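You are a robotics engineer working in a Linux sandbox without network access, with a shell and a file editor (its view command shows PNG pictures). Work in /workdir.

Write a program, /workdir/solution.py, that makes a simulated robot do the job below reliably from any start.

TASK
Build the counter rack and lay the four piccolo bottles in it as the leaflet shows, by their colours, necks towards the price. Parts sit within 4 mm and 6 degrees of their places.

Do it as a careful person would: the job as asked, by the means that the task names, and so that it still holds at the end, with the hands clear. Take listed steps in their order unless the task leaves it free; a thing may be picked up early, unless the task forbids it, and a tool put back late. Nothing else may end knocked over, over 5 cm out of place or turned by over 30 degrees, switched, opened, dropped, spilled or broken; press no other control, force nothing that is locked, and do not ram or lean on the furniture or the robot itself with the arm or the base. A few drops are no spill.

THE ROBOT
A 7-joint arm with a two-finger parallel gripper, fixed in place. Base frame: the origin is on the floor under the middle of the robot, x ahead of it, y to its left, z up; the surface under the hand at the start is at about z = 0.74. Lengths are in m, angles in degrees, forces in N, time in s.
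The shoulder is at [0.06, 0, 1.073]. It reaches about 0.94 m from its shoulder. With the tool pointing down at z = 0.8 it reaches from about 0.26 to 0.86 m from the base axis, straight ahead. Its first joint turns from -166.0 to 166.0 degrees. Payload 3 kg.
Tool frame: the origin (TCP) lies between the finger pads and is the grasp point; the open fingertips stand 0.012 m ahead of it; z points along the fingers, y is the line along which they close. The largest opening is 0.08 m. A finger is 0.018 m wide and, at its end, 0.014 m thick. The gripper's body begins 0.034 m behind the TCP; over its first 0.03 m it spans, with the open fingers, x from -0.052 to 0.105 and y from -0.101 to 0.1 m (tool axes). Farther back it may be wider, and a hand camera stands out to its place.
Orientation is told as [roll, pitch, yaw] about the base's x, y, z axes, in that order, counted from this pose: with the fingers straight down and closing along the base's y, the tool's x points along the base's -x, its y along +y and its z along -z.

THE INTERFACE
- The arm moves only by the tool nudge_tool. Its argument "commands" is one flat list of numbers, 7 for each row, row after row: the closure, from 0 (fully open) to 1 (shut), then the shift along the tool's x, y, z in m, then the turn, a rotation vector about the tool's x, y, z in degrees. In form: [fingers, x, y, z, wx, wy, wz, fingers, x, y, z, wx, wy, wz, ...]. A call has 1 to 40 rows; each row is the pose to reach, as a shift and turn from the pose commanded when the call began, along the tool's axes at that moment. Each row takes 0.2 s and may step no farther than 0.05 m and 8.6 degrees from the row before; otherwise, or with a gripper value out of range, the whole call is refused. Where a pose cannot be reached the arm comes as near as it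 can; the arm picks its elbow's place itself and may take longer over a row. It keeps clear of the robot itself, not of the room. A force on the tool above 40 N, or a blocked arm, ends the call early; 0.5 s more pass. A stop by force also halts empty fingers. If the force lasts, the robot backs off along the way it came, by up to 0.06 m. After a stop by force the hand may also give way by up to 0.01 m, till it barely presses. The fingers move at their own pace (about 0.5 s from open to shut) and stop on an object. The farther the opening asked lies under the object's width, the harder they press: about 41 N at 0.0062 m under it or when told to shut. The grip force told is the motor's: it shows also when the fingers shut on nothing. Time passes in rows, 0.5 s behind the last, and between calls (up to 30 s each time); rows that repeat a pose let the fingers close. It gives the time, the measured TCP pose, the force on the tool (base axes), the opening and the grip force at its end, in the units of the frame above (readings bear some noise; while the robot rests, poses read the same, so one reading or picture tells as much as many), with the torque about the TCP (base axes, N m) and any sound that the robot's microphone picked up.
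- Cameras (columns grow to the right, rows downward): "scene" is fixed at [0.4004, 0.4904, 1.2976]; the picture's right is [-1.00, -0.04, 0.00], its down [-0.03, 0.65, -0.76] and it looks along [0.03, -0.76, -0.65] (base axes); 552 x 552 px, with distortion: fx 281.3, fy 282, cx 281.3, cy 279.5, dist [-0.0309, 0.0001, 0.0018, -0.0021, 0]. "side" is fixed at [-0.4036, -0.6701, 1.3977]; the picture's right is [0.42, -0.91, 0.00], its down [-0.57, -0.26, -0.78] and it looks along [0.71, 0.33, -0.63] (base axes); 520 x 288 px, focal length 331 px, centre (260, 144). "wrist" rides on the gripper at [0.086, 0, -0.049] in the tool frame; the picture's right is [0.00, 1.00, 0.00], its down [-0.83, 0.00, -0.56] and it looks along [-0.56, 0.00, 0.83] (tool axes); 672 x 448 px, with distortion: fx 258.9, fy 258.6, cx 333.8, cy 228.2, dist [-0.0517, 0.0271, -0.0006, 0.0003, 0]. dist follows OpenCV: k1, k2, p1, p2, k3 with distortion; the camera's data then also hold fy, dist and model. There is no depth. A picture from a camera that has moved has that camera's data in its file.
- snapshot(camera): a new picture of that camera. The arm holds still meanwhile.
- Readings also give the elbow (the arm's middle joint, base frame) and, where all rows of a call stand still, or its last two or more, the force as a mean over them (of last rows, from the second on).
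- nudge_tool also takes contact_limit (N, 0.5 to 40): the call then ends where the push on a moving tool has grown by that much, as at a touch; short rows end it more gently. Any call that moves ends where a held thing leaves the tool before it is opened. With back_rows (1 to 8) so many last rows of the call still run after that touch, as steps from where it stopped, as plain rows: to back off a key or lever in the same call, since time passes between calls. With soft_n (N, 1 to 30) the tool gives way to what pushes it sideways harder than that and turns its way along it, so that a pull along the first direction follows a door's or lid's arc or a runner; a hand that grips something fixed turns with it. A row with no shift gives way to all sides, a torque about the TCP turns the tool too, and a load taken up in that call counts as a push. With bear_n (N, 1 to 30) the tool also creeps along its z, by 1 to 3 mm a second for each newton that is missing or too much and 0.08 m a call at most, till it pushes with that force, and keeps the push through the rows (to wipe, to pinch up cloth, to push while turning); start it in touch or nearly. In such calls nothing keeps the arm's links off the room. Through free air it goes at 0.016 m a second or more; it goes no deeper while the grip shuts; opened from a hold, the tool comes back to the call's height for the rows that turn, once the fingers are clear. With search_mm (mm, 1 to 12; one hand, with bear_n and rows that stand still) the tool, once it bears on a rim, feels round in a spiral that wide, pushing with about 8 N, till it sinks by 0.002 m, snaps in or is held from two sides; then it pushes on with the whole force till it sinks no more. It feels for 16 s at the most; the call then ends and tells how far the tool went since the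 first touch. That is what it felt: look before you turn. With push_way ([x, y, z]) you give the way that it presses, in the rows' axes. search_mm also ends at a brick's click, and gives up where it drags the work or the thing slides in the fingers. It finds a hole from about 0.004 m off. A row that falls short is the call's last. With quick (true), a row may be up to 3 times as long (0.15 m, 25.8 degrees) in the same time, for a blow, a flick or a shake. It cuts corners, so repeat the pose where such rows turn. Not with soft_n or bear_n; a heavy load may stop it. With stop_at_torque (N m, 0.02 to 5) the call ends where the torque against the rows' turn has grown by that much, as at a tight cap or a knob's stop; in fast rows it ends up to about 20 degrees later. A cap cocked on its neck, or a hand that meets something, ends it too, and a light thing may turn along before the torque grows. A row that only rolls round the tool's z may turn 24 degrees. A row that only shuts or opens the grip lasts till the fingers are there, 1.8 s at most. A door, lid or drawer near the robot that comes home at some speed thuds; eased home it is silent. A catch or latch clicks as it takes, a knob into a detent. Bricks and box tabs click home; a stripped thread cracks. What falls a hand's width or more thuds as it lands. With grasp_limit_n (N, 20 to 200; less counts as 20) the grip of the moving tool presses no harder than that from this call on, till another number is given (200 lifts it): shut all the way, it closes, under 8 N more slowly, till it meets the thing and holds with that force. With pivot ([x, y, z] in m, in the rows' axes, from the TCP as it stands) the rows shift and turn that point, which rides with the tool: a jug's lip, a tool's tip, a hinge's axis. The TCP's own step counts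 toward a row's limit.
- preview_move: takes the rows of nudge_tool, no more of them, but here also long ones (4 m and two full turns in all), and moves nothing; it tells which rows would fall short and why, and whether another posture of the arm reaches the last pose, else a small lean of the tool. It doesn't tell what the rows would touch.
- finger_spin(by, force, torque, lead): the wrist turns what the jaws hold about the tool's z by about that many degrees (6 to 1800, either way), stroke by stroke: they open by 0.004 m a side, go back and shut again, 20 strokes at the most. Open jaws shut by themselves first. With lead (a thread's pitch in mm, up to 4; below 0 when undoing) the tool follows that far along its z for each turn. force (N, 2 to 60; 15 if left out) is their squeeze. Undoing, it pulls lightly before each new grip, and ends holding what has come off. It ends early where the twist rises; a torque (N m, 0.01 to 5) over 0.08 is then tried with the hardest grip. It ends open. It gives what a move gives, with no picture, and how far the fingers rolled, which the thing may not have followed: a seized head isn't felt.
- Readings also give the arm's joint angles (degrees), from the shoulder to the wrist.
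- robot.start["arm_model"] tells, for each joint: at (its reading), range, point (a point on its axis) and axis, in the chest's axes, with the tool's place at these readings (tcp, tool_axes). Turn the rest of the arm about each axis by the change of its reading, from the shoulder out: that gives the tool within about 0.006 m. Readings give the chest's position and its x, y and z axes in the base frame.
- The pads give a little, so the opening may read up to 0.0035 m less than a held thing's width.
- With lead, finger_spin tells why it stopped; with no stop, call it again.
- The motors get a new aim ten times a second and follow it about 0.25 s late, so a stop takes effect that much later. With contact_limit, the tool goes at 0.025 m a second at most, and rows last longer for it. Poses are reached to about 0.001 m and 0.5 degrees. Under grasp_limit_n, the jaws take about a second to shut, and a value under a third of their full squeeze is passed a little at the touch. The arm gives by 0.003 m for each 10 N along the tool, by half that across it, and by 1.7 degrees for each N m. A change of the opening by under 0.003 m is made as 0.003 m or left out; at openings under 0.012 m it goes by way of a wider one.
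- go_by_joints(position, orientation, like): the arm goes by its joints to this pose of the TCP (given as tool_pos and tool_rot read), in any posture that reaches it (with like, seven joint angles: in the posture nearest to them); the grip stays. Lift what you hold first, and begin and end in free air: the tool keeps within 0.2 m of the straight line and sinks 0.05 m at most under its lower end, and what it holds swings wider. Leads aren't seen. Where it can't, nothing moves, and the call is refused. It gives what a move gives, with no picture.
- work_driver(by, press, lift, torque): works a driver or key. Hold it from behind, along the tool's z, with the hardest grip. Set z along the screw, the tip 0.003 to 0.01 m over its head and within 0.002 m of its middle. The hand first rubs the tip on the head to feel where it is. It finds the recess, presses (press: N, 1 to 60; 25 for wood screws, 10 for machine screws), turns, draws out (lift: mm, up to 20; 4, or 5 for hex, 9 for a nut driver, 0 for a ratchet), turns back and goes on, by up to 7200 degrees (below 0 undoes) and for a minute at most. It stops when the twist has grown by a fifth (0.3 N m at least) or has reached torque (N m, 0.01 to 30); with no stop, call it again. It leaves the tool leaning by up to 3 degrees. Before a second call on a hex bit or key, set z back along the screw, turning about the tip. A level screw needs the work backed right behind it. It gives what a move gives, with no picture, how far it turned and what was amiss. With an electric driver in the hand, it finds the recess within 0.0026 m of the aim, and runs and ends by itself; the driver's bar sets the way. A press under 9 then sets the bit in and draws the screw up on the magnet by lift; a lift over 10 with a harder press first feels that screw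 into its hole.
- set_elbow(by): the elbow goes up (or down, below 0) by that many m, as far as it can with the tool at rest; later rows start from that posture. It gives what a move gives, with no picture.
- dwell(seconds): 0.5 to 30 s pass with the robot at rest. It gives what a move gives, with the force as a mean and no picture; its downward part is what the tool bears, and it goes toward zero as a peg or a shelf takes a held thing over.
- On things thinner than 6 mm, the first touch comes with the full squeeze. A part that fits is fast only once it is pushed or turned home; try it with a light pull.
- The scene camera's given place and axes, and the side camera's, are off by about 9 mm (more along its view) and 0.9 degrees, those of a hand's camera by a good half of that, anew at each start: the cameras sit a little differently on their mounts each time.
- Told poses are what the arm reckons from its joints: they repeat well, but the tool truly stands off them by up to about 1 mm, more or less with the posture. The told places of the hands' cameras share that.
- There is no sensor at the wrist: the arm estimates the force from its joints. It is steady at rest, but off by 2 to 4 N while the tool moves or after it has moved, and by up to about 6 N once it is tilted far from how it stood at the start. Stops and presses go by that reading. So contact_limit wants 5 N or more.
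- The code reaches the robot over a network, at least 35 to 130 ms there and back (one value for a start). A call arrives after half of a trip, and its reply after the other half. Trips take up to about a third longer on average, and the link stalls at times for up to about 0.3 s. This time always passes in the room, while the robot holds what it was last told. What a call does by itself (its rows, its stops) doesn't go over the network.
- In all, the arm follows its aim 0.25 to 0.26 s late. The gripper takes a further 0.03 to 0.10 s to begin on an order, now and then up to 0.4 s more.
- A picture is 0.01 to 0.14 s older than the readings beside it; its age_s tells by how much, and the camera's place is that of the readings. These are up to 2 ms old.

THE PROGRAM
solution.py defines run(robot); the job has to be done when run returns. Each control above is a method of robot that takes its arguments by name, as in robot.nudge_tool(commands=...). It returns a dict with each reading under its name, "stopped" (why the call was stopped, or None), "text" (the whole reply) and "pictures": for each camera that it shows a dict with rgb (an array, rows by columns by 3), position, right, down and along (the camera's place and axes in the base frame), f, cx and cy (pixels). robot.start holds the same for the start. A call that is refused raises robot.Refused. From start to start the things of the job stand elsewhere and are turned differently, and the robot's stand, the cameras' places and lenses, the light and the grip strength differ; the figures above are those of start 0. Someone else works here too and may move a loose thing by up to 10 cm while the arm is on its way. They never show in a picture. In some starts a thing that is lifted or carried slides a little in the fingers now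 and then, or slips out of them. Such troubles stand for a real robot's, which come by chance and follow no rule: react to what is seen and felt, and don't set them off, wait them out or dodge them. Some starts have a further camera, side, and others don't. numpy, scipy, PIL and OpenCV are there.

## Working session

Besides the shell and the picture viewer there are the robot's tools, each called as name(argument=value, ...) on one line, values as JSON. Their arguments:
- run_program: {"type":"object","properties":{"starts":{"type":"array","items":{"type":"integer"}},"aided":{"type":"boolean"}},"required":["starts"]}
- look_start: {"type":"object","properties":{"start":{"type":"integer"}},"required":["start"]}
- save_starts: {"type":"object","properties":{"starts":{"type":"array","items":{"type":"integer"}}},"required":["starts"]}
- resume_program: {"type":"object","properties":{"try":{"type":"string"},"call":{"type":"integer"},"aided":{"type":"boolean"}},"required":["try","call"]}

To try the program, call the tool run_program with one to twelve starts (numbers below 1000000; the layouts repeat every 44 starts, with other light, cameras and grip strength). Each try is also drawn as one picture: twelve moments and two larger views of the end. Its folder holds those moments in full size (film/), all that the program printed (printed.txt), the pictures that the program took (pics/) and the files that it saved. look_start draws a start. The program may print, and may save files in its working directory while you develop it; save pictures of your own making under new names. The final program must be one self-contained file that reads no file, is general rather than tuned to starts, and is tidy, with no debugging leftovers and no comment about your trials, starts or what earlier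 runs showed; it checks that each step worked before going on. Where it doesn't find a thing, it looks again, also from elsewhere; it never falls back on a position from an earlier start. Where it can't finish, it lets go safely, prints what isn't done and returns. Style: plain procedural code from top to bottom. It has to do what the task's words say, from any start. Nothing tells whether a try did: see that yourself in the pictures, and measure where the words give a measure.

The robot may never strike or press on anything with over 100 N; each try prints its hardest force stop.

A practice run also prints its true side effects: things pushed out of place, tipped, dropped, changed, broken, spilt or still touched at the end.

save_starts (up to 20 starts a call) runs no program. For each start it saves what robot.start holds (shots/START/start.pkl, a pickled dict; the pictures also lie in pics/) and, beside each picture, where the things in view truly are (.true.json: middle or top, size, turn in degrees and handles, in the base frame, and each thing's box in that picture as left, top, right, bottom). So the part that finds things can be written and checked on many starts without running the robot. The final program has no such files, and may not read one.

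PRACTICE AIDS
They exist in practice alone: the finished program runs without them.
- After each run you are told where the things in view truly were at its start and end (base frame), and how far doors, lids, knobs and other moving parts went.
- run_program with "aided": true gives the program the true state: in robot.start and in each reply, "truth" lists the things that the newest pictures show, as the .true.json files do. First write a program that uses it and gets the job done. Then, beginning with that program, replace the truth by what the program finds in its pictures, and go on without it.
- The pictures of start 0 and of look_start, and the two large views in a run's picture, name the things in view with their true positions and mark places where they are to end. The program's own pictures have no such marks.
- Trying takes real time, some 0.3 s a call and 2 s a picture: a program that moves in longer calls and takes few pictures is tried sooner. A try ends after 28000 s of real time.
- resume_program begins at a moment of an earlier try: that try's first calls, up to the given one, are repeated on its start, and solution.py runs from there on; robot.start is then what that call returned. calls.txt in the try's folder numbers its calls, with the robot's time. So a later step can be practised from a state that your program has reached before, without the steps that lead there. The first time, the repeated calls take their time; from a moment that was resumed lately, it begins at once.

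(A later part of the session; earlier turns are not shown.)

```bash
cd /workdir && export OMP_NUM_THREADS=1 && cat > tmp/drift.py <<'E'
import sys; sys.path.insert(0,'/workdir/tmp')
from off import *
def ps(p): return f"({' '.join(f'{x*1000:.1f}' for x in p[:3,3])} | ax {np.round(np.degrees(np.arcsin(p[:2,2])),1)})"
def auto_setup(d,first,calib,nplaced):
    state.placed={}; state.loose=[]; state.held=None; state.mount=np.zeros(6); update_rack_model()
    v=lp(d,first); seen=sightings(v,'rack',(0,0,360),4); seen+=[fit([v],'rack',f.pose@make_pose(yaw=180),ROUGH) for f in seen]
    state.rack=max(seen,key=merit); views=[lp(d,n) for n in calib]
    ways=[[fit_plinth(v,state.rack.pose@make_pose(yaw=t)) for v in views] for t in (0,180)]
    fits=max(ways,key=lambda w:sum(map(merit,w)))
    for _ in range(3):
        state.rack.pose=calibrate(views,fits); fits=[fit_plinth(v,state.rack.pose) for v in views]
    state.placed={i:STEPS[i] for i in range(nplaced)}; update_rack_model()
if __name__=='__main__':
  for d,first,calib,pics in (('runs/075_start536',2,(5,7,10,14),(165,169,174,178,181,186,190,194)),('runs/075_start532',3,(6,8,11,15),(201,205,209,212,217,221,225,230))):
    auto_setup(d,first,calib,2); print(d,state.mount*[1e3,1e3,1e3,1,1,1])
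    state.held=SimpleNamespace(kind='post',pose=make_pose((0,0,0.017)))
    for n in pics:
        v=lp(d,n,0.0185); state.hand=v.hand
        pose=v.hand@state.held.pose; doubt=(0.003,0.0015,0.003,0.7,2.5,0.7)
        fs=[fit([v],'post',pose,doubt,(),v.hand,search=False)]+[fit([v],'post',shifted(pose,-UP*s),doubt,(),v.hand) for s in np.arange(0,.035,.006)]
        print(n); 
        for f in fs: print('    ',f'{merit(f):+.3f}',f'{f.extent:.0f}',ps(np.linalg.inv(v.hand)@f.pose))
        measure_hold(v); print('  ->',ps(state.held.pose))
E
python tmp/drift.py
```

```text
runs/075_start536 [ 3.195  3.631  0.603 -0.138  0.047 -0.242]
165
     -0.114 131 (-1.2 0.7 18.1 | ax [0.5 0.1])
     -0.107 135 (-1.0 0.7 18.0 | ax [0.3 0.1])
     -0.197 127 (-1.1 0.7 22.9 | ax [0.6 0.1])
     -0.250 127 (-1.6 0.7 28.7 | ax [-1.6  0.3])
     -0.236 129 (-1.7 0.7 34.6 | ax [-1.2  0.1])
     -0.176 136 (-0.5 0.7 46.4 | ax [-0.  -0.1])
     -0.230 137 (-1.4 0.7 48.6 | ax [-0.7  0.1])
  -> (-1.0 0.7 18.0 | ax [0.3 0.1])
169
     -0.094 136 (-0.9 0.7 18.0 | ax [0.1 0.2])
     -0.094 135 (-0.9 0.7 18.0 | ax [0.1 0.1])
     -0.200 129 (-1.7 0.6 20.6 | ax [-1.1  0. ])
     -0.256 126 (-1.7 0.7 29.2 | ax [0.7 0. ])
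     -0.221 130 (-1.5 0.7 36.7 | ax [-0.1  0.1])
     -0.220 130 (-1.5 0.7 41.7 | ax [0.  0.2])
     -0.233 135 (-1.6 0.7 49.9 | ax [-0.8  0.1])
  -> (-0.9 0.7 18.0 | ax [0.1 0.2])
174
     -0.193 136 (-0.9 0.6 17.8 | ax [-0.8  0.1])
     -0.193 136 (-1.0 0.6 17.8 | ax [-0.8  0.1])
     -0.276 128 (-1.5 0.6 20.6 | ax [-2.4  0.3])
     -0.260 127 (-1.1 0.6 28.7 | ax [3.4 0.3])
     -0.221 128 (-1.2 0.7 33.5 | ax [2.6 0.2])
     -0.179 132 (-1.2 0.7 44.2 | ax [-0.1  0.1])
     -0.224 137 (-1.6 0.7 48.6 | ax [-1.   0.1])
  -> (-1.2 0.7 44.2 | ax [-0.1  0.1])
178
     -0.224 129 (-1.5 0.7 43.9 | ax [-0.7  0.2])
     -0.224 129 (-1.5 0.7 43.9 | ax [-0.7  0.2])
     -0.270 136 (-1.7 0.7 49.6 | ax [-0.8  0.1])
     -0.240 134 (-0.8 0.7 57.9 | ax [1. 0.])
     -0.218 131 (-1.6 0.6 60.2 | ax [ 0.4 -0. ])
     -0.230 122 (-3.0 0.7 67.3 | ax [-2.7  0.1])
     -0.230 119 (-0.9 0.7 74.5 | ax [0.3 0. ])
  -> (-0.2 0.7 45.4 | ax [10.2  0. ])
181
     -0.192 131 (0.2 0.6 45.0 | ax [9.9 0.1])
     -0.143 134 (-0.1 0.7 47.1 | ax [7.1 0.5])
     -0.159 134 (-1.1 0.6 48.5 | ax [7.9 0.5])
     -0.271 135 (0.6 0.6 55.8 | ax [9.2 0. ])
     -0.269 130 (1.2 0.5 63.3 | ax [9.7 0. ])
     -0.300 123 (-0.2 0.8 71.8 | ax [8.9 0. ])
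     -0.310 119 (-2.5 0.9 75.6 | ax [10.3 -0.1])
  -> (-0.1 0.7 47.1 | ax [7.1 0.5])
186
     -0.231 133 (0.3 0.7 47.0 | ax [6.6 0.6])
     -0.222 134 (0.6 0.8 47.3 | ax [7.2 0.6])
     -0.235 135 (1.8 1.0 56.8 | ax [6.5 0.7])
     -0.235 133 (0.6 0.8 58.9 | ax [6.7 0.7])
     -0.225 129 (-1.0 0.8 64.2 | ax [4.6 0.6])
     -0.288 123 (-2.0 0.9 70.4 | ax [6.7 0.4])
     -0.261 117 (-1.2 0.9 78.4 | ax [4.9 0.6])
  -> (-1.0 0.5 45.0 | ax [17.5  0.5])
190
     -0.289 134 (0.5 0.7 44.0 | ax [17.3  0.7])
     -0.226 134 (1.8 0.7 45.7 | ax [17.4  0.7])
     -0.275 138 (2.7 0.8 52.7 | ax [15.7  0.5])
     -0.236 136 (5.7 0.8 59.0 | ax [17.8  0.5])
     -0.240 135 (4.9 0.8 60.1 | ax [18.4  0.5])
     -0.305 128 (5.6 0.6 68.5 | ax [18.3  0.5])
     -0.319 123 (8.6 1.2 75.3 | ax [18.7  0.5])
  -> (-2.7 0.6 40.3 | ax [-2.2  0.4])
194
     -0.226 130 (-2.2 0.6 39.4 | ax [-2.4  0.2])
     -0.234 130 (-2.2 0.6 39.4 | ax [-2.5  0.2])
     -0.264 132 (-1.9 0.6 44.8 | ax [-1.5  0.2])
     -0.261 135 (-1.5 0.7 54.8 | ax [-2.   0.3])
     -0.286 133 (0.7 1.0 59.0 | ax [-0.3  0.4])
     -0.305 127 (4.5 0.4 64.6 | ax [-3.2  0.3])
     -0.329 122 (4.5 1.0 69.5 | ax [-2.   0.4])
  -> (-2.2 0.6 39.4 | ax [-2.4  0.2])
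runs/075_start532 [ 1.453  3.787 -5.013  0.152 -0.297  0.521]
201
     -0.094 132 (-1.5 1.0 17.3 | ax [-0.1  0.2])
     -0.090 132 (-1.4 1.0 17.3 | ax [-0.1  0.2])
     -0.180 126 (-1.5 1.1 22.2 | ax [0.1 0.1])
     -0.251 125 (-1.7 1.1 28.0 | ax [-0.3  0.2])
     -0.223 127 (-0.2 1.1 38.8 | ax [1.5 0.1])
     -0.206 127 (-0.6 1.1 42.0 | ax [ 1.1 -0. ])
     -0.179 127 (-1.4 1.1 45.8 | ax [0.3 0.1])
  -> (-1.4 1.0 17.3 | ax [-0.1  0.2])
205
     -0.085 134 (-1.3 1.0 17.2 | ax [-0.   0.1])
     -0.086 134 (-1.3 1.0 17.2 | ax [-0.   0.1])
     -0.237 123 (-1.5 1.0 21.2 | ax [1.6 0.6])
     -0.249 125 (-0.9 1.1 31.4 | ax [1.  0.2])
     -0.249 124 (-1.2 1.1 36.6 | ax [0.4 0.3])
     -0.225 125 (-1.1 1.1 42.1 | ax [0.5 0.4])
     -0.228 126 (-1.1 1.1 47.2 | ax [0.8 0.3])
  -> (-1.3 1.0 17.2 | ax [-0.   0.1])
209
     -0.179 132 (-2.0 1.0 17.5 | ax [-0.4 -0. ])
     -0.186 130 (-2.6 0.8 17.9 | ax [0.2 0.5])
     -0.263 122 (-3.0 0.9 21.9 | ax [-1.1  0.1])
     -0.280 122 (-1.9 0.9 30.1 | ax [2.9 0. ])
     -0.245 122 (-3.1 0.9 35.2 | ax [-0.2  0.2])
     -0.233 123 (-2.6 0.9 41.6 | ax [0.6 0.1])
     -0.181 128 (-2.7 0.9 48.9 | ax [-0.1  0.2])
  -> (-2.0 1.0 17.5 | ax [-0.4 -0. ])
212
     -0.065 134 (-1.4 1.1 17.1 | ax [-0.2  0.2])
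     -0.066 134 (-1.4 1.1 17.1 | ax [-0.2  0.2])
     -0.065 127 (-3.6 1.1 18.3 | ax [ 2.1 -0.1])
     -0.228 121 (-4.1 0.9 26.2 | ax [-0.7  0. ])
     -0.275 125 (-3.6 1.0 35.0 | ax [-1.4 -0. ])
     -0.226 123 (-3.2 1.0 41.4 | ax [1.  0.1])
     -0.237 123 (-4.2 0.9 44.8 | ax [0.1 0.1])
  -> (-1.4 1.1 17.1 | ax [-0.2  0.2])
217
     -0.134 134 (-0.8 1.1 16.8 | ax [-0.3  0.2])
     -0.135 134 (-0.8 1.1 16.8 | ax [-0.3  0.2])
     -0.241 125 (-1.4 1.1 22.8 | ax [-1.4  0.2])
     -0.243 120 (-4.1 0.7 26.8 | ax [-1.7  0.5])
     -0.268 124 (-1.0 1.1 37.0 | ax [-1.4  0.2])
     -0.259 124 (-2.4 0.9 42.1 | ax [-1.5  0.1])
     -0.225 127 (-1.9 1.1 45.7 | ax [-0.3  0.3])
  -> (-0.8 1.1 16.8 | ax [-0.3  0.2])
221
     -0.099 134 (-1.2 1.0 17.1 | ax [-0.1  0.1])
     -0.095 134 (-1.2 1.0 17.1 | ax [-0.1  0.1])
     -0.196 123 (-1.4 1.0 22.1 | ax [-0.1  0.5])
     -0.233 123 (-1.4 1.0 28.8 | ax [0.6 0.3])
     -0.233 126 (-1.2 1.1 35.5 | ax [-1.   0.2])
     -0.214 126 (-1.2 1.1 39.7 | ax [0.2 0.2])
     -0.208 129 (-0.9 1.1 47.5 | ax [-0.1  0.3])
  -> (-1.2 1.0 17.1 | ax [-0.1  0.1])
225
     -0.113 134 (-1.6 1.0 17.1 | ax [-0.6  0.1])
     -0.112 134 (-1.6 1.0 17.1 | ax [-0.6  0.1])
     -0.197 125 (-1.4 1.0 22.7 | ax [0.4 0. ])
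     -0.231 124 (-1.6 1.0 27.9 | ax [0.4 0. ])
     -0.236 127 (-1.3 1.0 35.5 | ax [-0.8  0. ])
     -0.228 126 (-1.0 1.1 40.8 | ax [0.5 0.2])
     -0.215 128 (-1.2 1.1 48.3 | ax [-0.4  0.1])
  -> (-1.6 1.0 17.1 | ax [-0.6  0.1])
230
     -0.083 134 (-1.3 1.0 17.1 | ax [-0.2 -0. ])
     -0.083 134 (-1.2 1.0 17.1 | ax [-0.2 -0. ])
     -0.092 133 (-1.7 0.9 17.4 | ax [ 0.  -0.1])
     -0.258 120 (-4.0 0.7 25.5 | ax [0.1 0. ])
     -0.269 119 (-7.6 1.0 32.8 | ax [-3.4  0.3])
     -0.246 121 (-3.3 0.7 41.6 | ax [-0.4  0.1])
     -0.223 123 (-3.5 0.7 46.8 | ax [0.4 0. ])
  -> (-1.3 1.0 17.1 | ax [-0.2 -0. ])
```

```bash
cd /workdir && export OMP_NUM_THREADS=1 && sed -n 292,358p runs/075_start531/calls.txt | sed 's/nudge_tool/n/' | tr '\n' ';'; python - <<'E'
import cv2,numpy as np
def m(run,ns,out):
    ims=[]
    for n in ns:
        im=cv2.imread(f'runs/{run}/pics/{n:03d}_wrist.png'); cv2.putText(im,str(n),(10,30),0,1,(0,0,255),2); ims.append(im)
    cv2.imwrite(out,np.vstack([np.hstack(ims[i:i+3]) for i in range(0,len(ims),3)]))
m('075_start531',[294,299,303,309,313,336],'tmp/a.png')
E
ls runs | wc -l; ls runs/*/*.pkl | wc -l; df -h /workdir | tail -1; nproc
```

```text
292 425.0 s n;293 425.1 s snapshot;294 426.9 s n;295 427.9 s n;296 428.9 s n;297 429.1 s snapshot;298 430.8 s n;299 431.8 s n;300 432.8 s n;301 434.9 s n;302 436.5 s n;303 437.5 s n;304 442.5 s n;305 444.3 s n;306 445.7 s n;307 446.8 s n;308 447.8 s n;309 450.1 s n;310 451.5 s n;311 453.2 s n;312 454.6 s n;313 456.0 s n;314 457.2 s n;315 458.9 s n;316 461.3 s n;317 461.4 s snapshot;318 466.0 s n;319 475.1 s n;320 475.2 s snapshot;321 476.9 s n;322 478.9 s n;323 479.9 s n;324 482.3 s n;325 482.4 s snapshot;326 484.0 s n;327 485.6 s n;328 485.7 s snapshot;329 487.0 s n;330 488.2 s n;331 493.2 s n;332 494.9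 s n;333 495.9 s n;334 497.5 s n;335 498.5 s n;336 502.3 s n;337 502.4 s snapshot;338 504.2 s n;339 504.3 s snapshot;340 508.7 s n;341 509.9 s n;342 510.0 s snapshot;343 513.6 s n;344 513.8 s snapshot;345 518.8 s n;346 527.6 s n;347 527.8 s snapshot;348 529.5 s n;349 531.6 s n;350 532.7 s n;351 533.7 s n;352 536.4 s n;353 536.5 s snapshot;354 538.0 s n;355 539.6 s n;356 539.8 s snapshot;357 541.3 s n;358 546.3 s n;288
15623
/dev/vda        252G   28G   54G  34% /
1
```

View /workdir/tmp/a.png

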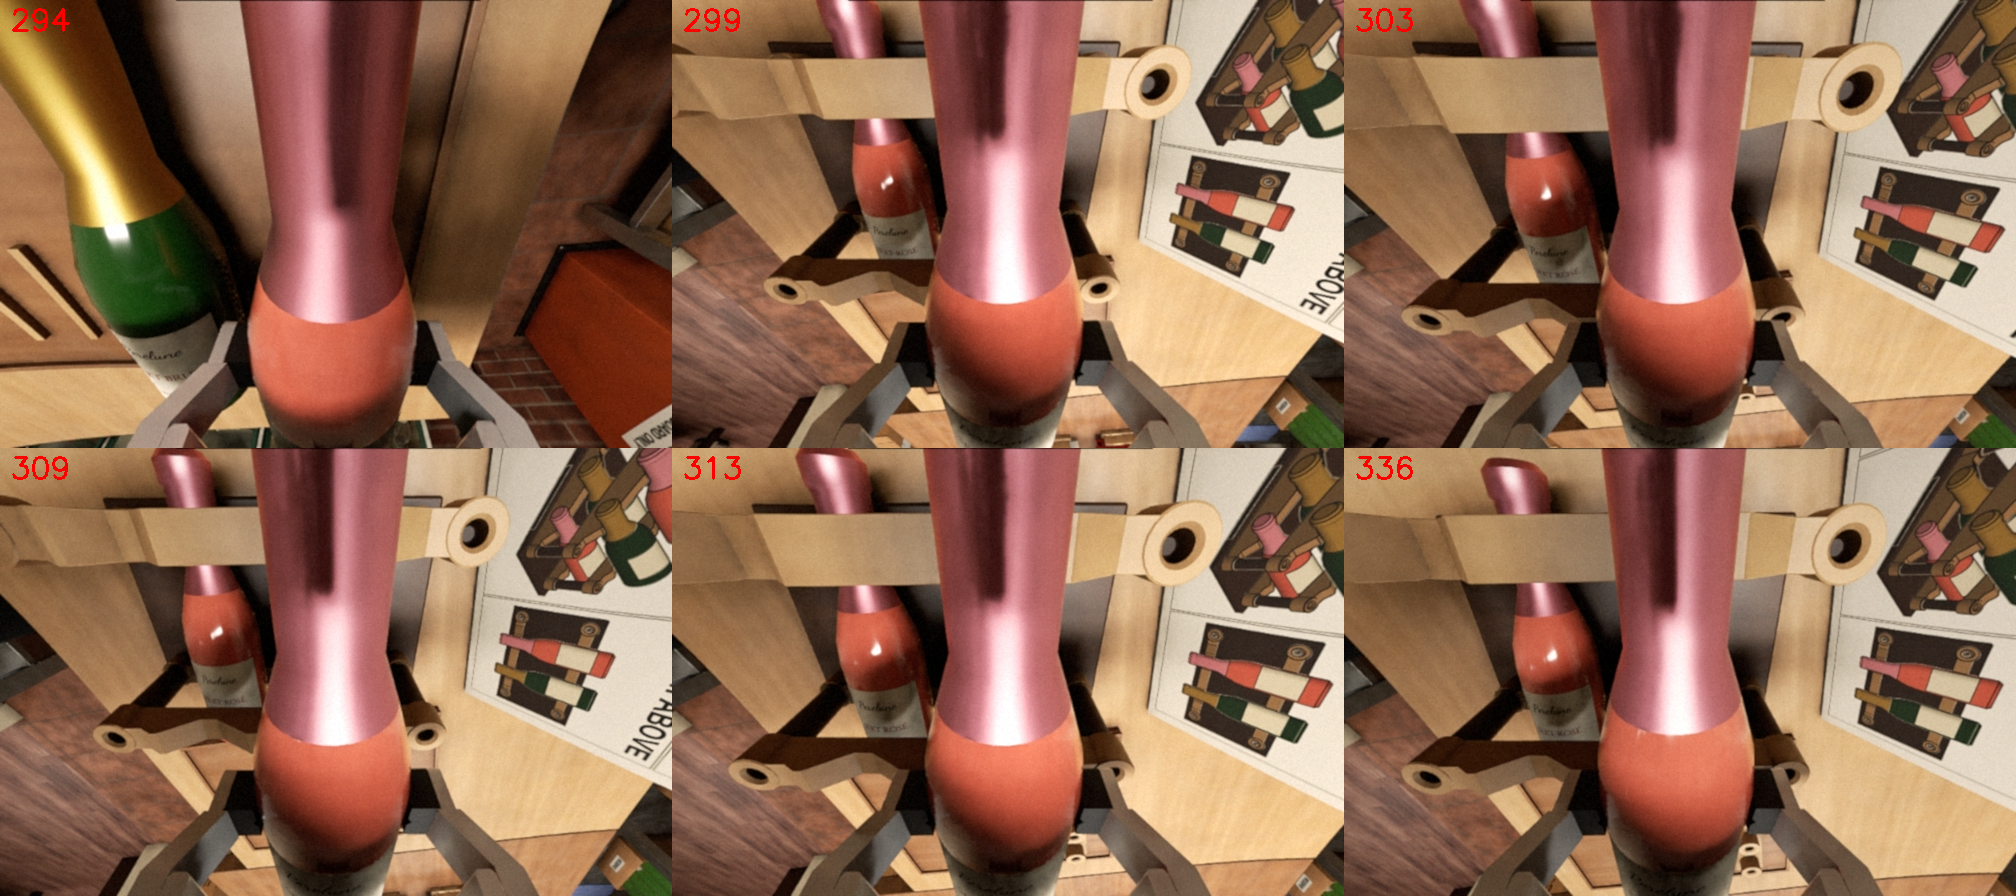

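```bash
cd /workdir && export OMP_NUM_THREADS=1 && cat > tmp/drift2.py <<'E'
import sys; sys.path.insert(0,'/workdir/tmp')
from drift import *
def pb(p): return f"({' '.join(f'{x*1000:.1f}' for x in p[:3,3])} | ax {np.round(np.degrees(np.arcsin(p[1:3,2])),1)})"
d='runs/075_start531'
auto_setup(d,6,(8,11,13,17),8); print(state.mount*[1e3,1e3,1e3,1,1,1])
k='pink bottle'
state.held=SimpleNamespace(kind=k,pose=np.linalg.inv(grip_on_round(-0.02,0,90,0)))
print(pb(state.held.pose),state.held.pose[:3,2])
ims=[]
for n in (294,299,303,309,313,320,324,332,336):
    v=lp(d,n,0.05); state.hand=v.hand
    pose=v.hand@state.held.pose; doubt=(0.003,0.0015,0.003,0.7,2.5,0.7)
    fs=[fit([v],k,stepped(v.hand,(a,0,s,0,t,0))@state.held.pose,doubt,(),v.hand) for s in (0,.006,.012,.018) for a in (-.006,0,.006) for t in (-6,0,6)]
    print(n); 
    fs=sorted(fs,key=merit)[::-1]
    for f in fs[:4]: print('    ',f'{merit(f):+.3f}',f'{f.extent:.0f}',pb(np.linalg.inv(v.hand)@f.pose))
    measure_hold(v); f=fit([v],k,v.hand@state.held.pose,doubt,(),v.hand,search=False); print('  ->',pb(state.held.pose),f'{merit(f):+.3f}')
    if n in (294,299): ims.append(np.hstack([draw(v,[fs[0]],1.5),draw(v,[f],1.5)]))
cv2.imwrite('tmp/a.png',np.vstack(ims))
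E
python tmp/drift2.py
```

```text
[ 0.201 -3.526 -2.663 -0.038  0.436  0.273]
(20.0 0.0 0.0 | ax [0. 0.]) [1. 0. 0.]
294
     +0.055 129 (19.9 0.8 -0.9 | ax [ 0.3 -0.2])
     -0.080 126 (20.9 0.7 0.9 | ax [ 0.1 -1. ])
     -0.093 161 (22.8 0.6 16.6 | ax [ 0.5 -6.3])
     -0.093 126 (20.8 0.7 0.5 | ax [ 0.1 -0.5])
  -> (19.9 0.8 -0.9 | ax [ 0.3 -0.2]) +0.045
299
     +0.154 130 (19.8 0.9 2.5 | ax [-0.3  2.2])
     +0.144 130 (20.0 0.8 2.3 | ax [-0.2  2.4])
     +0.112 130 (20.3 0.6 2.0 | ax [-0.   2.4])
     -0.079 146 (20.0 0.7 9.6 | ax [ 0.5 -8.2])
  -> (20.5 0.6 5.6 | ax [-0.1 -0.7]) -0.116
303
     +0.171 132 (18.3 0.7 5.3 | ax [-0.1 -0.3])
     -0.092 158 (21.9 0.6 17.8 | ax [-0.3 -7.8])
     -0.105 134 (20.7 0.6 7.2 | ax [-0. -2.])
     -0.106 163 (22.6 0.6 24.8 | ax [-0.3 -0.6])
  -> (18.3 0.6 5.2 | ax [-0.1 -0.3]) +0.160
309
     +0.068 129 (19.7 0.8 5.9 | ax [ 0.2 -0.5])
     +0.051 131 (20.4 1.1 7.5 | ax [-1.2 -3.5])
     +0.035 136 (20.0 0.6 7.6 | ax [ 0.7 -3.2])
     -0.027 156 (21.8 0.6 19.0 | ax [-0.1 -9.6])
  -> (18.3 0.7 6.1 | ax [-0.1  1. ]) +0.096
313
     +0.100 129 (20.3 0.2 4.7 | ax [0.7 0.4])
     +0.097 132 (19.7 0.7 6.8 | ax [ 0.4 -1.8])
     +0.075 132 (19.9 0.7 6.7 | ax [-0.6 -1.8])
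     -0.054 160 (22.0 0.6 20.1 | ax [-0.1 -5.4])
  -> (18.4 0.6 5.9 | ax [-0.   1.2]) +0.129
320
     +0.041 131 (20.4 0.6 2.7 | ax [0.  5.3])
     +0.002 143 (17.6 1.3 9.4 | ax [-0.7 -1. ])
     -0.108 161 (21.6 0.5 17.6 | ax [ 0.3 -5.3])
     -0.114 130 (20.7 0.7 7.7 | ax [-0.1  0.8])
  -> (18.5 0.6 6.3 | ax [0.  2.2]) +0.100
324
     +0.096 131 (19.6 0.7 6.5 | ax [0.3 0.5])
     +0.060 133 (20.1 0.8 8.5 | ax [-0.9 -3. ])
     +0.052 134 (20.5 0.6 7.5 | ax [ 0. -2.])
     -0.074 160 (21.9 0.6 20.5 | ax [-0.1 -5.2])
  -> (18.5 0.7 6.1 | ax [-0.   2.4]) +0.103
332
     -0.045 160 (21.6 0.5 20.3 | ax [ 0.3 -5.6])
     -0.100 148 (21.2 0.6 16.0 | ax [-0.1 -3.8])
     -0.106 132 (20.7 0.6 9.5 | ax [-0.   1.7])
     -0.107 133 (20.8 0.5 10.0 | ax [0.1 1. ])
  -> (19.8 0.7 6.8 | ax [0.3 2.5]) +0.058
336
     +0.079 131 (20.1 0.5 7.0 | ax [0.5 1.8])
     +0.070 133 (19.9 0.5 8.2 | ax [0.7 0.1])
     +0.052 138 (20.2 0.4 9.7 | ax [ 0.9 -2.2])
     +0.047 138 (20.2 0.4 9.8 | ax [ 1.  -2.2])
  -> (20.1 0.5 7.0 | ax [0.5 1.8]) +0.087
```

View /workdir/tmp/a.png

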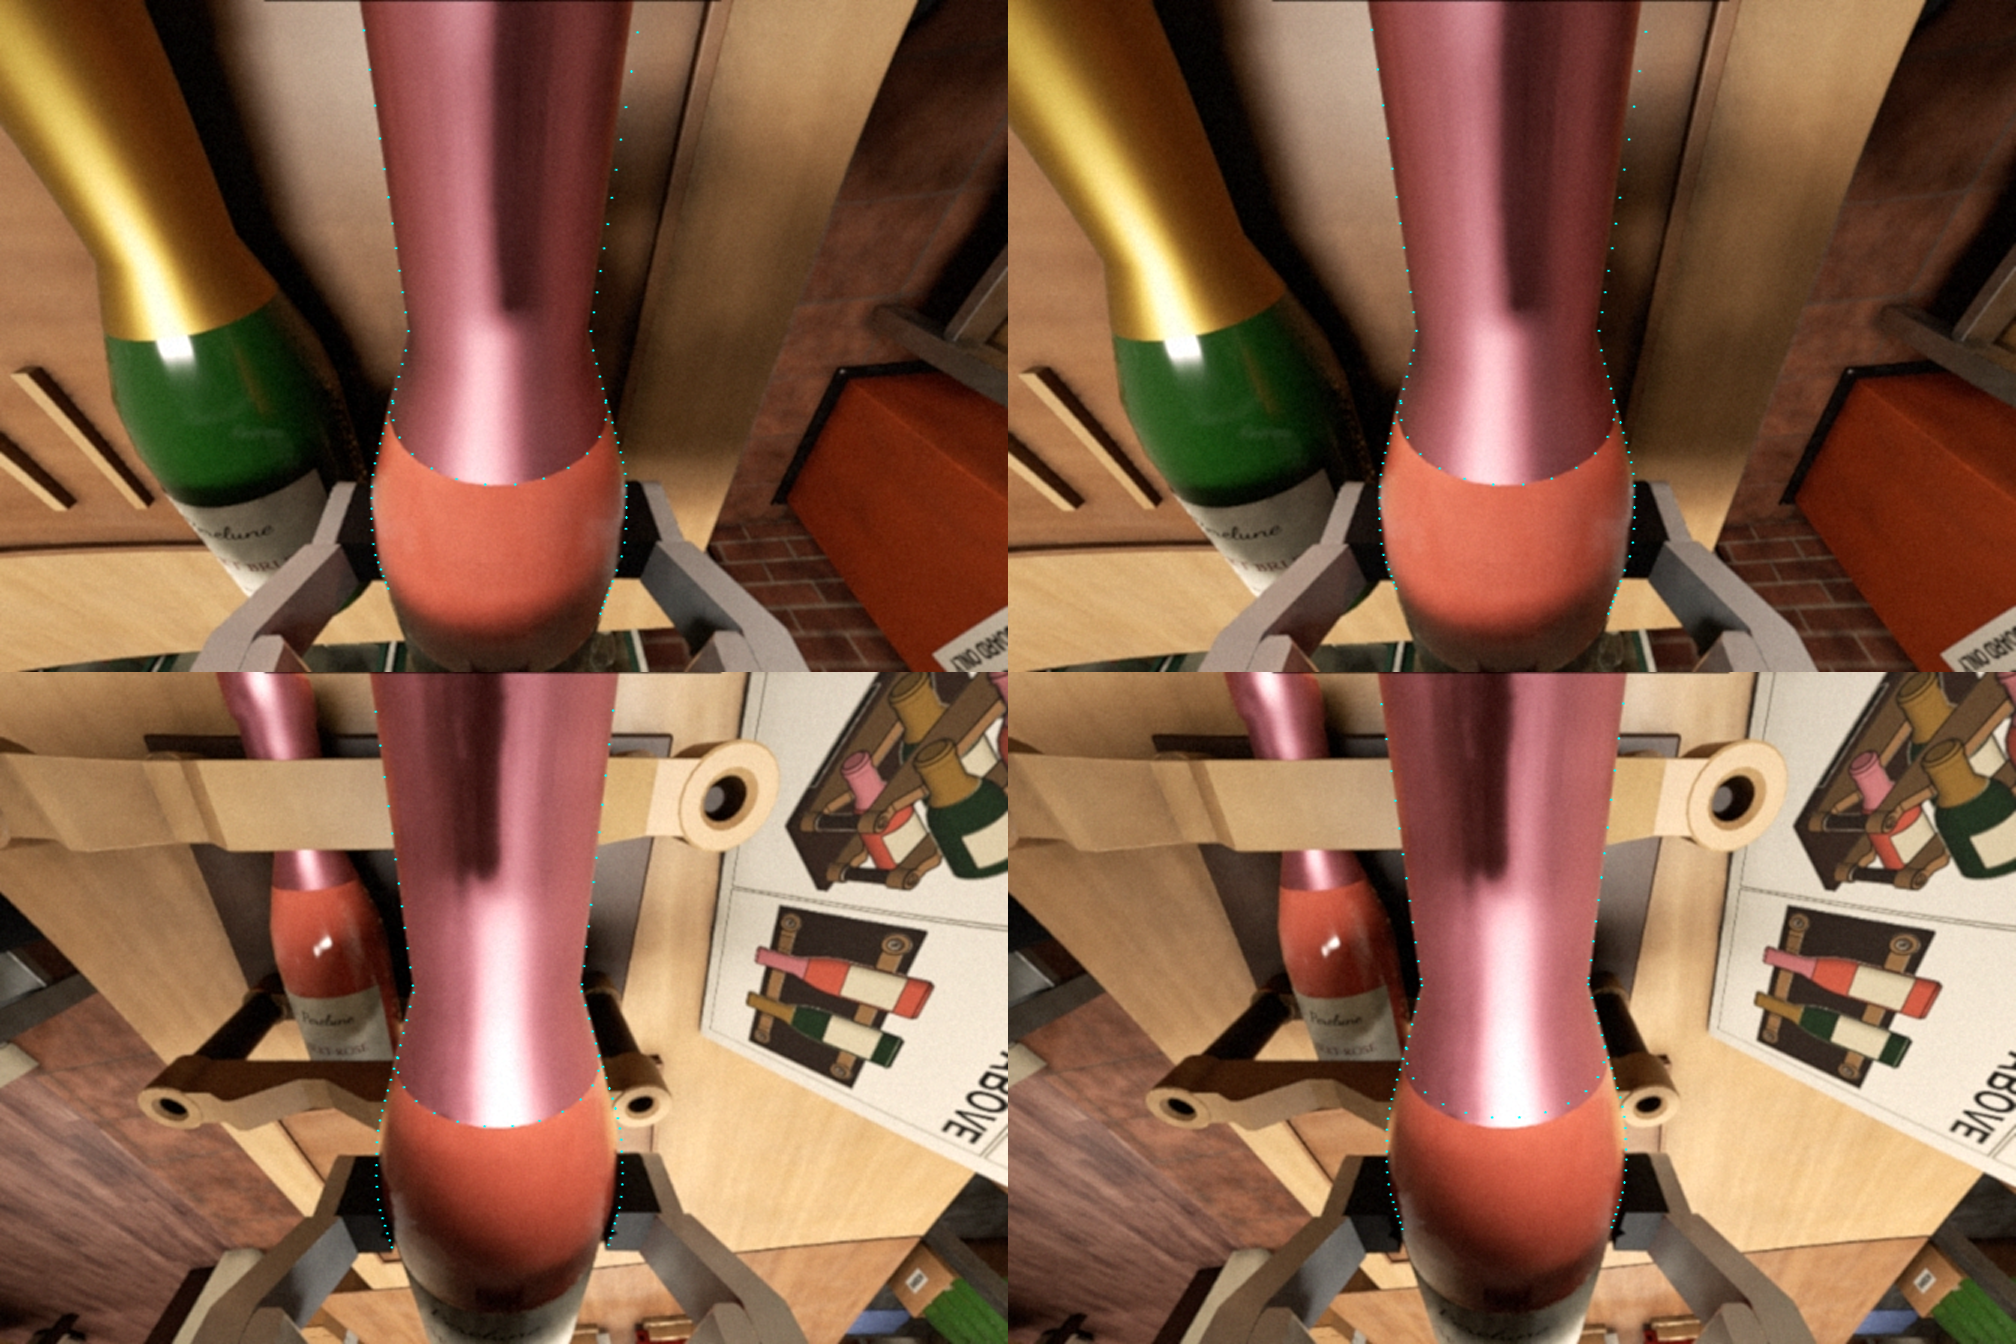

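```bash
cd /workdir && cat > tmp/stat.py <<'E'
import glob,re,collections
cnt=collections.Counter()
for f in sorted(glob.glob('runs/*/log.txt')):
    L=open(f).read().split('\n'); run=f.split('/')[1]
    if int(run[:3])<40: continue
    kind=None; seat=None; lastz=None
    for i,l in enumerate(L):
        m=re.search(r'> place (\d+)',l)
        if m: kind=int(m.group(1)); cnt['place']+=1; holds=[]
        m=re.search(r'> lower_into \(\S+ \S+ (\S+)',l)
        if m: seat=float(m.group(1))
        m=re.search(r'\] t \S+ \d+ .*?\[(\S+), (\S+), (\S+)\] \[',l)
        if m: lastz=float(m.group(3))*1000
        if '< lower_into False' in l: print(run,'step',kind,'short by %.1f'%(lastz-seat)); cnt['short']+=1
        if '< line_up None' in l: 
            w=re.findall(r' w (\S+)','\n'.join(L[max(i-6,0):i])); print(run,'step',kind,'line_up None',w[-1:]) if not w or float(w[-1])>0.005 else None
print(cnt)
E
python tmp/stat.py
```

```text
043_start144 step 3 short by 4.1
050_start188 step 8 short by 5.6
052_start190 step 3 line_up None ['0.0192']
052_start190 step 3 short by 24.5
053_start194 step None short by 4.2
054_start197 step None short by 13.4
054_start197 step None short by 13.8
056_start198 step 0 short by 8.7
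056_start198 step 0 short by 7.7
056_start198 step 0 short by 7.9
056_start198 step 0 short by 8.5
056_start198 step 0 short by 4.9
056_start198 step 3 short by 12.3
057_start202 step 8 line_up None ['0.0503']
057_start202 step 8 short by 17.9
057_start205 step 6 short by 12.0
068_start460 step 4 line_up None ['0.0191']
068_start460 step 4 line_up None ['0.0189']
069_start460 step 4 line_up None ['0.0189']
069_start460 step 4 line_up None ['0.0189']
069_start460 step 4 line_up None ['0.0189']
069_start460 step 4 line_up None ['0.0189']
070_start460 step 4 line_up None ['0.0189']
070_start460 step 4 short by 10.2
072_start460 step 4 line_up None ['0.0189']
Counter({'place': 812, 'short': 15})
```

```bash
cd /workdir && export OMP_NUM_THREADS=1 && cat > tmp/holdset.py <<'E'
import sys; sys.path.insert(0,'/workdir/tmp')
from h import *
out=[]
for d in sorted(glob.glob('runs/*')):
    if not d[5:8].isdigit() or int(d[5:8])<40 or not os.path.exists(d+'/log.txt'): continue
    L=open(d+'/log.txt').read().split('\n'); pic=None; aided=None
    for l in L:
        if '] pic ' in l: pic=int(l.split()[-1])
        if '< measure_hold' in l and pic and os.path.exists(f'{d}/{pic:03d}.pkl'):
            r=pickle.load(open(f'{d}/{pic:03d}.pkl','rb'))
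            if not r.get('truth'): break
            h=r['state']['held']
            if h is None: continue
            H=make_pose(r['last']['tool_pos'],*r['last']['tool_rot'])@FINGERS_DOWN
            T=[t for t in r['truth'] if family(h.kind) in t['name'] or (family(h.kind)=='bottle' and 'piccolo' in t['name'])]
            if not T: continue
            t=min(T,key=lambda t:np.linalg.norm(np.array(t['centre'])-(H@h.pose)[:3,3]))
            c=apply(np.linalg.inv(H),t['centre'])
            out.append((f'{d}/{pic:03d}.pkl',h.kind,h.pose,c,t['tilt'],l.strip()))
pickle.dump(out,open('tmp/holdset.pk','wb'))
import collections
print(collections.Counter(o[1] for o in out), len({o[0].split('/')[1] for o in out}))
for o in out:
    if o[1]=='post' and np.linalg.norm(o[2][:3,3]-o[3])>0.004: print(o[0],o[2][:3,3]*1000,o[3]*1000,o[4],o[5])
E
time python tmp/holdset.py | head -70
```

```text
Counter({'post': 1340, 'green bottle': 420, 'pink bottle': 408, 'low rail': 241, 'tall rail': 216}) 112
runs/041_start133/037.pkl [ 0.382  0.296 16.871] [ 0.32   0.17  51.299] 0 < measure_hold True  (0.2 -0.1 51.5 | 180.0 -0.0 -74.9)
runs/041_start133/039.pkl [-2.967 -0.281 55.044] [-0.168  0.304 51.442] 2 < measure_hold True  (-2.8 -0.2 54.7 | 178.2 0.6 -74.9)
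runs/041_start134/030.pkl [ 0.628 -0.15  17.35 ] [-0.257  0.707 34.294] 0 < measure_hold True  (-0.1 0.4 33.9 | -0.4 0.2 104.7)
runs/041_start138/021.pkl [ 0.7   -0.082 17.234] [-0.856 -0.008 37.909] 1 < measure_hold True  (-0.5 -0.2 37.9 | -179.7 0.4 -105.0)
runs/041_start139/045.pkl [-22.569   0.18   14.381] [-25.161   0.569  18.753] 1 < measure_hold True  (-21.9 0.3 14.0 | -111.8 -0.4 -90.8)
runs/041_start142/020.pkl [ 0.26   0.    16.522] [-0.723 -0.477 35.099] 1 < measure_hold True  (0.1 -0.2 33.4 | -179.6 0.5 -104.6)
runs/041_start142/024.pkl [ 0.254 -0.122 16.585] [-0.578  0.247 46.498] 1 < measure_hold True  (-0.2 0.0 43.0 | -179.6 -0.0 -75.1)
runs/043_start144/046.pkl [-11.401   0.903  10.894] [-13.774   0.446  14.335] 2 < measure_hold True  (-10.6 0.9 11.1 | -67.1 0.1 90.2)
runs/043_start144/047.pkl [-10.569   0.912  11.14 ] [-13.949  -0.461  14.328] 1 < measure_hold True  (-11.2 0.9 10.1 | -69.4 0.1 90.2)
runs/043_start144/048.pkl [-11.206   0.863  10.141] [-14.048  -0.049  14.642] 2 < measure_hold True  (-11.2 0.9 10.2 | -69.3 0.1 90.1)
runs/043_start144/054.pkl [-15.398   1.066  15.38 ] [-19.569  -0.441  18.546] 180 < measure_hold True  (-15.1 1.0 15.3 | -65.0 0.0 90.2)
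runs/043_start145/051.pkl [-10.108  -0.255  17.13 ] [-13.38    0.047  22.714] 2 < measure_hold True  (-10.4 -0.2 17.3 | -68.6 -0.2 90.7)
runs/043_start146/044.pkl [-21.988   0.332  15.953] [-24.527   0.268  21.189] 178 < measure_hold True  (-21.9 0.4 16.2 | -112.1 -0.2 -90.9)
runs/043_start147/037.pkl [-13.476   0.24    2.98 ] [-16.188  -0.728   7.88 ] 179 < measure_hold True  (-13.6 0.2 2.8 | -114.7 0.1 -90.2)
runs/043_start149/036.pkl [-23.62    0.363  10.447] [-28.027   0.667  12.775] 180 < measure_hold True  (-23.6 0.3 10.5 | -113.7 -0.0 -90.3)
runs/043_start150/046.pkl [-10.609   0.14   11.335] [-12.802   0.108  15.212] 2 < measure_hold True  (-9.8 0.1 11.6 | -67.3 0.4 89.9)
runs/043_start151/022.pkl [ 0.521 -0.362 16.7  ] [ 0.744 -0.172 51.697] 1 < measure_hold True  (0.5 -0.3 51.5 | -1.0 -0.2 74.6)
runs/043_start151/028.pkl [ 0.411 -0.438 17.842] [ 0.468 -0.508 47.7  ] 0 < measure_hold True  (0.4 -0.7 46.9 | -0.3 -0.4 75.0)
runs/044_start147/013.pkl [-23.399  -0.276   9.569] [-26.511  -1.039  15.018] 178 < measure_hold True  (-23.1 -0.3 9.2 | -68.4 -0.4 90.3)
runs/045_start145/013.pkl [-22.222   0.111  10.055] [-26.667   0.533  13.602] 0 < measure_hold True  (-22.3 0.2 9.4 | -67.0 0.4 89.8)
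runs/047_start142/023.pkl [-13.602  -0.01    8.998] [-17.532  -0.194  14.297] 179 < measure_hold True  (-13.2 -0.1 8.2 | -111.9 13.4 -95.1)
runs/048_start152/028.pkl [-13.783  -0.237   7.595] [-15.978  -0.606  12.955] 178 < measure_hold True  (-13.5 -0.2 7.4 | -113.4 -0.2 -89.9)
runs/048_start152/051.pkl [-23.218   0.092   8.92 ] [-26.707   0.236  13.772] 1 < measure_hold True  (-23.3 0.2 8.0 | -112.1 -0.5 -90.7)
runs/048_start152/052.pkl [-23.306   0.158   7.955] [-27.283  -0.269  13.357] 1 < measure_hold True  (-22.5 0.3 8.0 | -112.9 -0.6 -90.9)
runs/048_start153/038.pkl [-18.876   0.782   6.859] [-22.811  -0.518   9.48 ] 180 < measure_hold True  (-18.4 0.8 6.8 | -65.9 -0.2 90.5)
runs/048_start153/049.pkl [-24.39    1.039   7.945] [-27.145  -0.622  12.388] 178 < measure_hold True  (-24.2 1.2 7.7 | -111.9 -0.2 -90.5)
runs/048_start155/053.pkl [-23.354  -0.2     9.333] [-27.121   0.876  12.706] 178 < measure_hold True  (-23.1 -0.2 8.9 | -111.3 -0.4 -90.1)
runs/048_start156/036.pkl [-13.003  -0.18    4.087] [-16.252  -0.659   7.286] 178 < measure_hold True  (-12.8 -0.2 3.9 | -68.2 -0.1 90.1)
runs/048_start156/050.pkl [-24.322  -0.22   10.031] [-28.422   0.247  13.602] 2 < measure_hold True  (-22.5 -0.4 10.1 | -67.3 -0.2 90.1)
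runs/048_start156/051.pkl [-22.464  -0.383  10.109] [-28.014   0.335  13.872] 1 < measure_hold True  (-24.3 -0.3 10.1 | -68.7 -0.3 90.2)
runs/048_start156/052.pkl [-24.256  -0.265  10.07 ] [-27.543  -0.048  13.872] 2 < measure_hold True  (-24.0 -0.3 9.8 | -68.8 -0.3 90.2)
runs/048_start157/048.pkl [-18.91   0.09   8.47] [-21.837  -0.495  13.624] 179 < measure_hold True  (-18.3 -0.1 8.0 | -67.9 -0.0 89.8)
runs/048_start157/054.pkl [-21.985  -0.424  14.606] [-24.654  -0.112  19.741] 179 < measure_hold True  (-21.7 -0.5 14.1 | -111.8 0.5 -89.3)
runs/048_start159/041.pkl [-4.573  0.918  1.017] [-8.524  0.245  4.455] 1 < measure_hold True  (-4.4 0.9 0.7 | -114.0 -13.6 -84.1)
runs/049_start181/031.pkl [ 0.105  0.297 16.797] [-0.961 -0.011 32.212] 0 < measure_hold True  (-0.5 0.8 30.6 | 179.9 0.3 -75.4)
runs/050_start187/041.pkl [ 3.595 -0.208 16.517] [-0.498  0.092 19.256] 6 < measure_hold True  (12.4 -1.1 14.5 | 165.6 4.3 -75.7)
runs/050_start187/042.pkl [12.405 -1.101 14.46 ] [-0.607  0.194 19.105] 15 < measure_hold True  (-0.5 -0.1 15.7 | 175.8 1.6 -75.2)
runs/050_start187/044.pkl [ 5.208 -0.665 26.429] [ 0.552 -0.083 19.295] 25 < measure_hold True  (-5.6 -1.0 25.7 | 176.3 1.6 -75.2)
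runs/050_start187/045.pkl [-5.643 -1.002 25.744] [-0.174  0.175 18.957] 4 < measure_hold True  (-4.6 -0.2 20.9 | 175.7 1.7 -75.2)
runs/050_start187/046.pkl [-4.584 -0.206 20.854] [-0.182 -0.099 19.478] 5 < measure_hold True  (-3.3 -0.2 20.1 | 176.8 1.4 -75.2)
runs/050_start188/026.pkl [ 0.177 -0.186 17.214] [-1.411 -0.32  33.905] 0 < measure_hold True  (-0.9 0.1 35.6 | -179.9 0.1 -59.7)
runs/052_start190/075.pkl [ 1.062 -0.172 18.503] [0.193 0.279 8.41 ] 4 < measure_hold True  (-8.1 0.6 14.3 | 166.8 -0.2 -89.6)
runs/052_start192/034.pkl [-0.001  0.171 17.555] [-0.452  0.433 49.299] 0 < measure_hold True  (-0.7 0.1 48.1 | 179.7 0.0 -75.3)
runs/052_start193/034.pkl [-0.005  0.113 16.424] [ 0.291  0.658 35.498] 0 < measure_hold True  (0.1 0.2 34.1 | -179.9 -0.1 -104.6)
runs/052_start193/035.pkl [ 0.073  0.206 34.104] [-0.561 -0.479 46.401] 1 < measure_hold True  (-0.4 -0.2 44.4 | 178.8 0.2 -104.6)
runs/052_start193/068.pkl [-12.504   0.16   14.939] [-16.543  -0.117  19.522] 1 < measure_hold True  (-12.3 0.3 13.2 | -108.3 14.3 -94.9)
runs/052_start193/069.pkl [-12.306   0.292  13.221] [-15.88    0.689  18.881] 1 < measure_hold True  (-12.5 0.4 12.7 | -107.4 14.3 -94.9)
runs/056_start198/110.pkl [-3.092  0.266 10.086] [-10.082  -0.024  11.765] 3 < measure_hold True  (-3.3 0.3 9.9 | -26.1 23.4 129.3)
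runs/056_start198/111.pkl [-3.311  0.339  9.932] [-9.444 -0.664 12.681] 3 < measure_hold True  (-3.5 0.3 9.9 | -26.3 23.5 129.2)
runs/056_start205/049.pkl [-2.648 -0.416 18.928] [ 0.635 -0.329 15.789] 2 < measure_hold True  (-3.0 -0.4 19.1 | 178.6 0.6 -74.8)
runs/057_start205/046.pkl [-3.875 -0.289 21.018] [-0.47   0.545 18.616] 1 < measure_hold True  (-4.0 -0.3 21.1 | 178.7 0.6 -74.9)
runs/057_start205/118.pkl [-0.523 -0.808 16.763] [ 4.169  0.66  12.497] 0 < measure_hold True  (4.2 0.2 12.2 | 179.5 -0.4 -89.9)
runs/063_start175/045.pkl [-10.289   0.052  18.701] [-6.059  0.256 16.547] 2 < measure_hold True  (-11.1 0.3 19.2 | -163.5 -4.8 -75.8)
runs/065_start444/036.pkl [-1.401  0.239 17.173] [ 0.291 -0.606 47.212] 2 < measure_hold True  (-0.8 -0.5 47.4 | -179.5 0.7 -59.8)
runs/065_start447/022.pkl [-0.42  -0.245 16.911] [-1.215 -0.91  35.71 ] 1 < measure_hold True  (-1.5 -0.4 35.2 | 180.0 0.8 -59.8)
runs/066_start453/060.pkl [-24.239  -0.075   9.255] [-27.288  -0.422  13.84 ] 179 < measure_hold True  (-24.3 -0.1 8.9 | -111.8 -0.1 -89.7)
runs/066_start454/031.pkl [-0.078  0.825 17.062] [-1.625 -1.1   20.606] 0 < measure_hold True  (-0.6 0.6 18.3 | 179.8 -0.0 -89.8)
runs/070_start460/023.pkl [21.798  0.023 21.081] [25.377  0.423 24.264] 90 < measure_hold True  (23.6 0.4 23.2 | -47.0 0.6 -90.8)
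runs/073_start477/022.pkl [ 0.325  0.241 17.291] [-1.817  0.306 20.802] 0 < measure_hold True  (-1.2 0.1 18.9 | 178.6 0.3 -75.4)
real	0m7.713s
user	0m1.828s
sys	0m2.392s
```

```bash
cd /workdir && export OMP_NUM_THREADS=1 && cat > tmp/holdbench.py <<'E'
import sys; sys.path.insert(0,'/workdir/tmp')
from h import *
D=[o for o in pickle.load(open('tmp/holdset.pk','rb')) if o[1]=='post' and abs(o[2][2,2])>0.99 and np.linalg.norm(o[3][:2])<0.003 and min(o[4],180-o[4])<4]
print(len(D)); out=[]; doubt=(0.003,0.0015,0.003,0.7,2.5,0.7); t0=time.time()
for f,k,hp,c,tilt,l in D[::2]:
    r=pickle.load(open(f,'rb')); v=ld(f); state.mount=r['mount']
    true=hp.copy(); true[:3,3]=[hp[0,3],hp[1,3],c[2]]
    rel=lambda g:(merit(g),np.linalg.inv(v.hand)@g.pose)
    kept=rel(fit([v],k,v.hand@true,doubt,(),v.hand,search=False))
    sag=[rel(fit([v],k,shifted(v.hand@true,-UP*s),doubt,(),v.hand)) for s in np.arange(0,0.035,0.006)]
    out.append((f,true,kept,sag))
pickle.dump(out,open('tmp/holdbench.pk','wb')); print(time.time()-t0)
E
timeout 560 python tmp/holdbench.py; cat > tmp/holdan.py <<'E'
import pickle,numpy as np
O=pickle.load(open('tmp/holdbench.pk','rb')); rows=[]
for f,true,kept,sag in O:
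    near=[m for m,p in [kept]+sag if abs(p[2,3]-true[2,3])<0.004]; far=[m for m,p in sag if abs(p[2,3]-true[2,3])>=0.004]
    rows.append((f,max(near,default=-1),max(far,default=-1),true[2,3]))
m=np.array([r[1] for r in rows]); g=np.array([r[2]-r[1] for r in rows])
print('true merit pct',np.percentile(m,[0,1,5,25,50,75,95]).round(3)); print('false-true pct',np.percentile(g,[50,75,90,95,98,99,100]).round(3))
for r in sorted(rows,key=lambda r:r[1]-r[2])[:15]: print(r[0],np.round(r[1:],3))
E
python tmp/holdan.py
```

```text
1129
72.83786845207214
true merit pct [-0.221 -0.213 -0.153 -0.099 -0.056 -0.017  0.043]
false-true pct [-0.206 -0.157 -0.115 -0.087 -0.067 -0.059  0.015]
runs/057_start201/043.pkl [-0.214 -0.199  0.017]
runs/056_start202/048.pkl [-0.12  -0.135  0.016]
runs/041_start133/039.pkl [-0.086 -0.11   0.051]
runs/072_start460/017.pkl [-0.212 -0.245  0.019]
runs/049_start180/039.pkl [-0.216 -0.258  0.019]
runs/049_start180/032.pkl [-0.18  -0.239  0.018]
runs/048_start159/029.pkl [-0.139 -0.199  0.017]
runs/062_start43/036.pkl [-0.115 -0.176  0.017]
runs/043_start151/028.pkl [-0.129 -0.193  0.048]
runs/056_start199/044.pkl [-0.131 -0.195  0.017]
runs/057_start199/044.pkl [-0.154 -0.219  0.018]
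runs/041_start139/039.pkl [-0.099 -0.165  0.018]
runs/050_start183/048.pkl [-0.165 -0.232  0.017]
runs/049_start177/042.pkl [-0.14  -0.209  0.017]
runs/052_start194/022.pkl [-0.096 -0.166  0.018]
```

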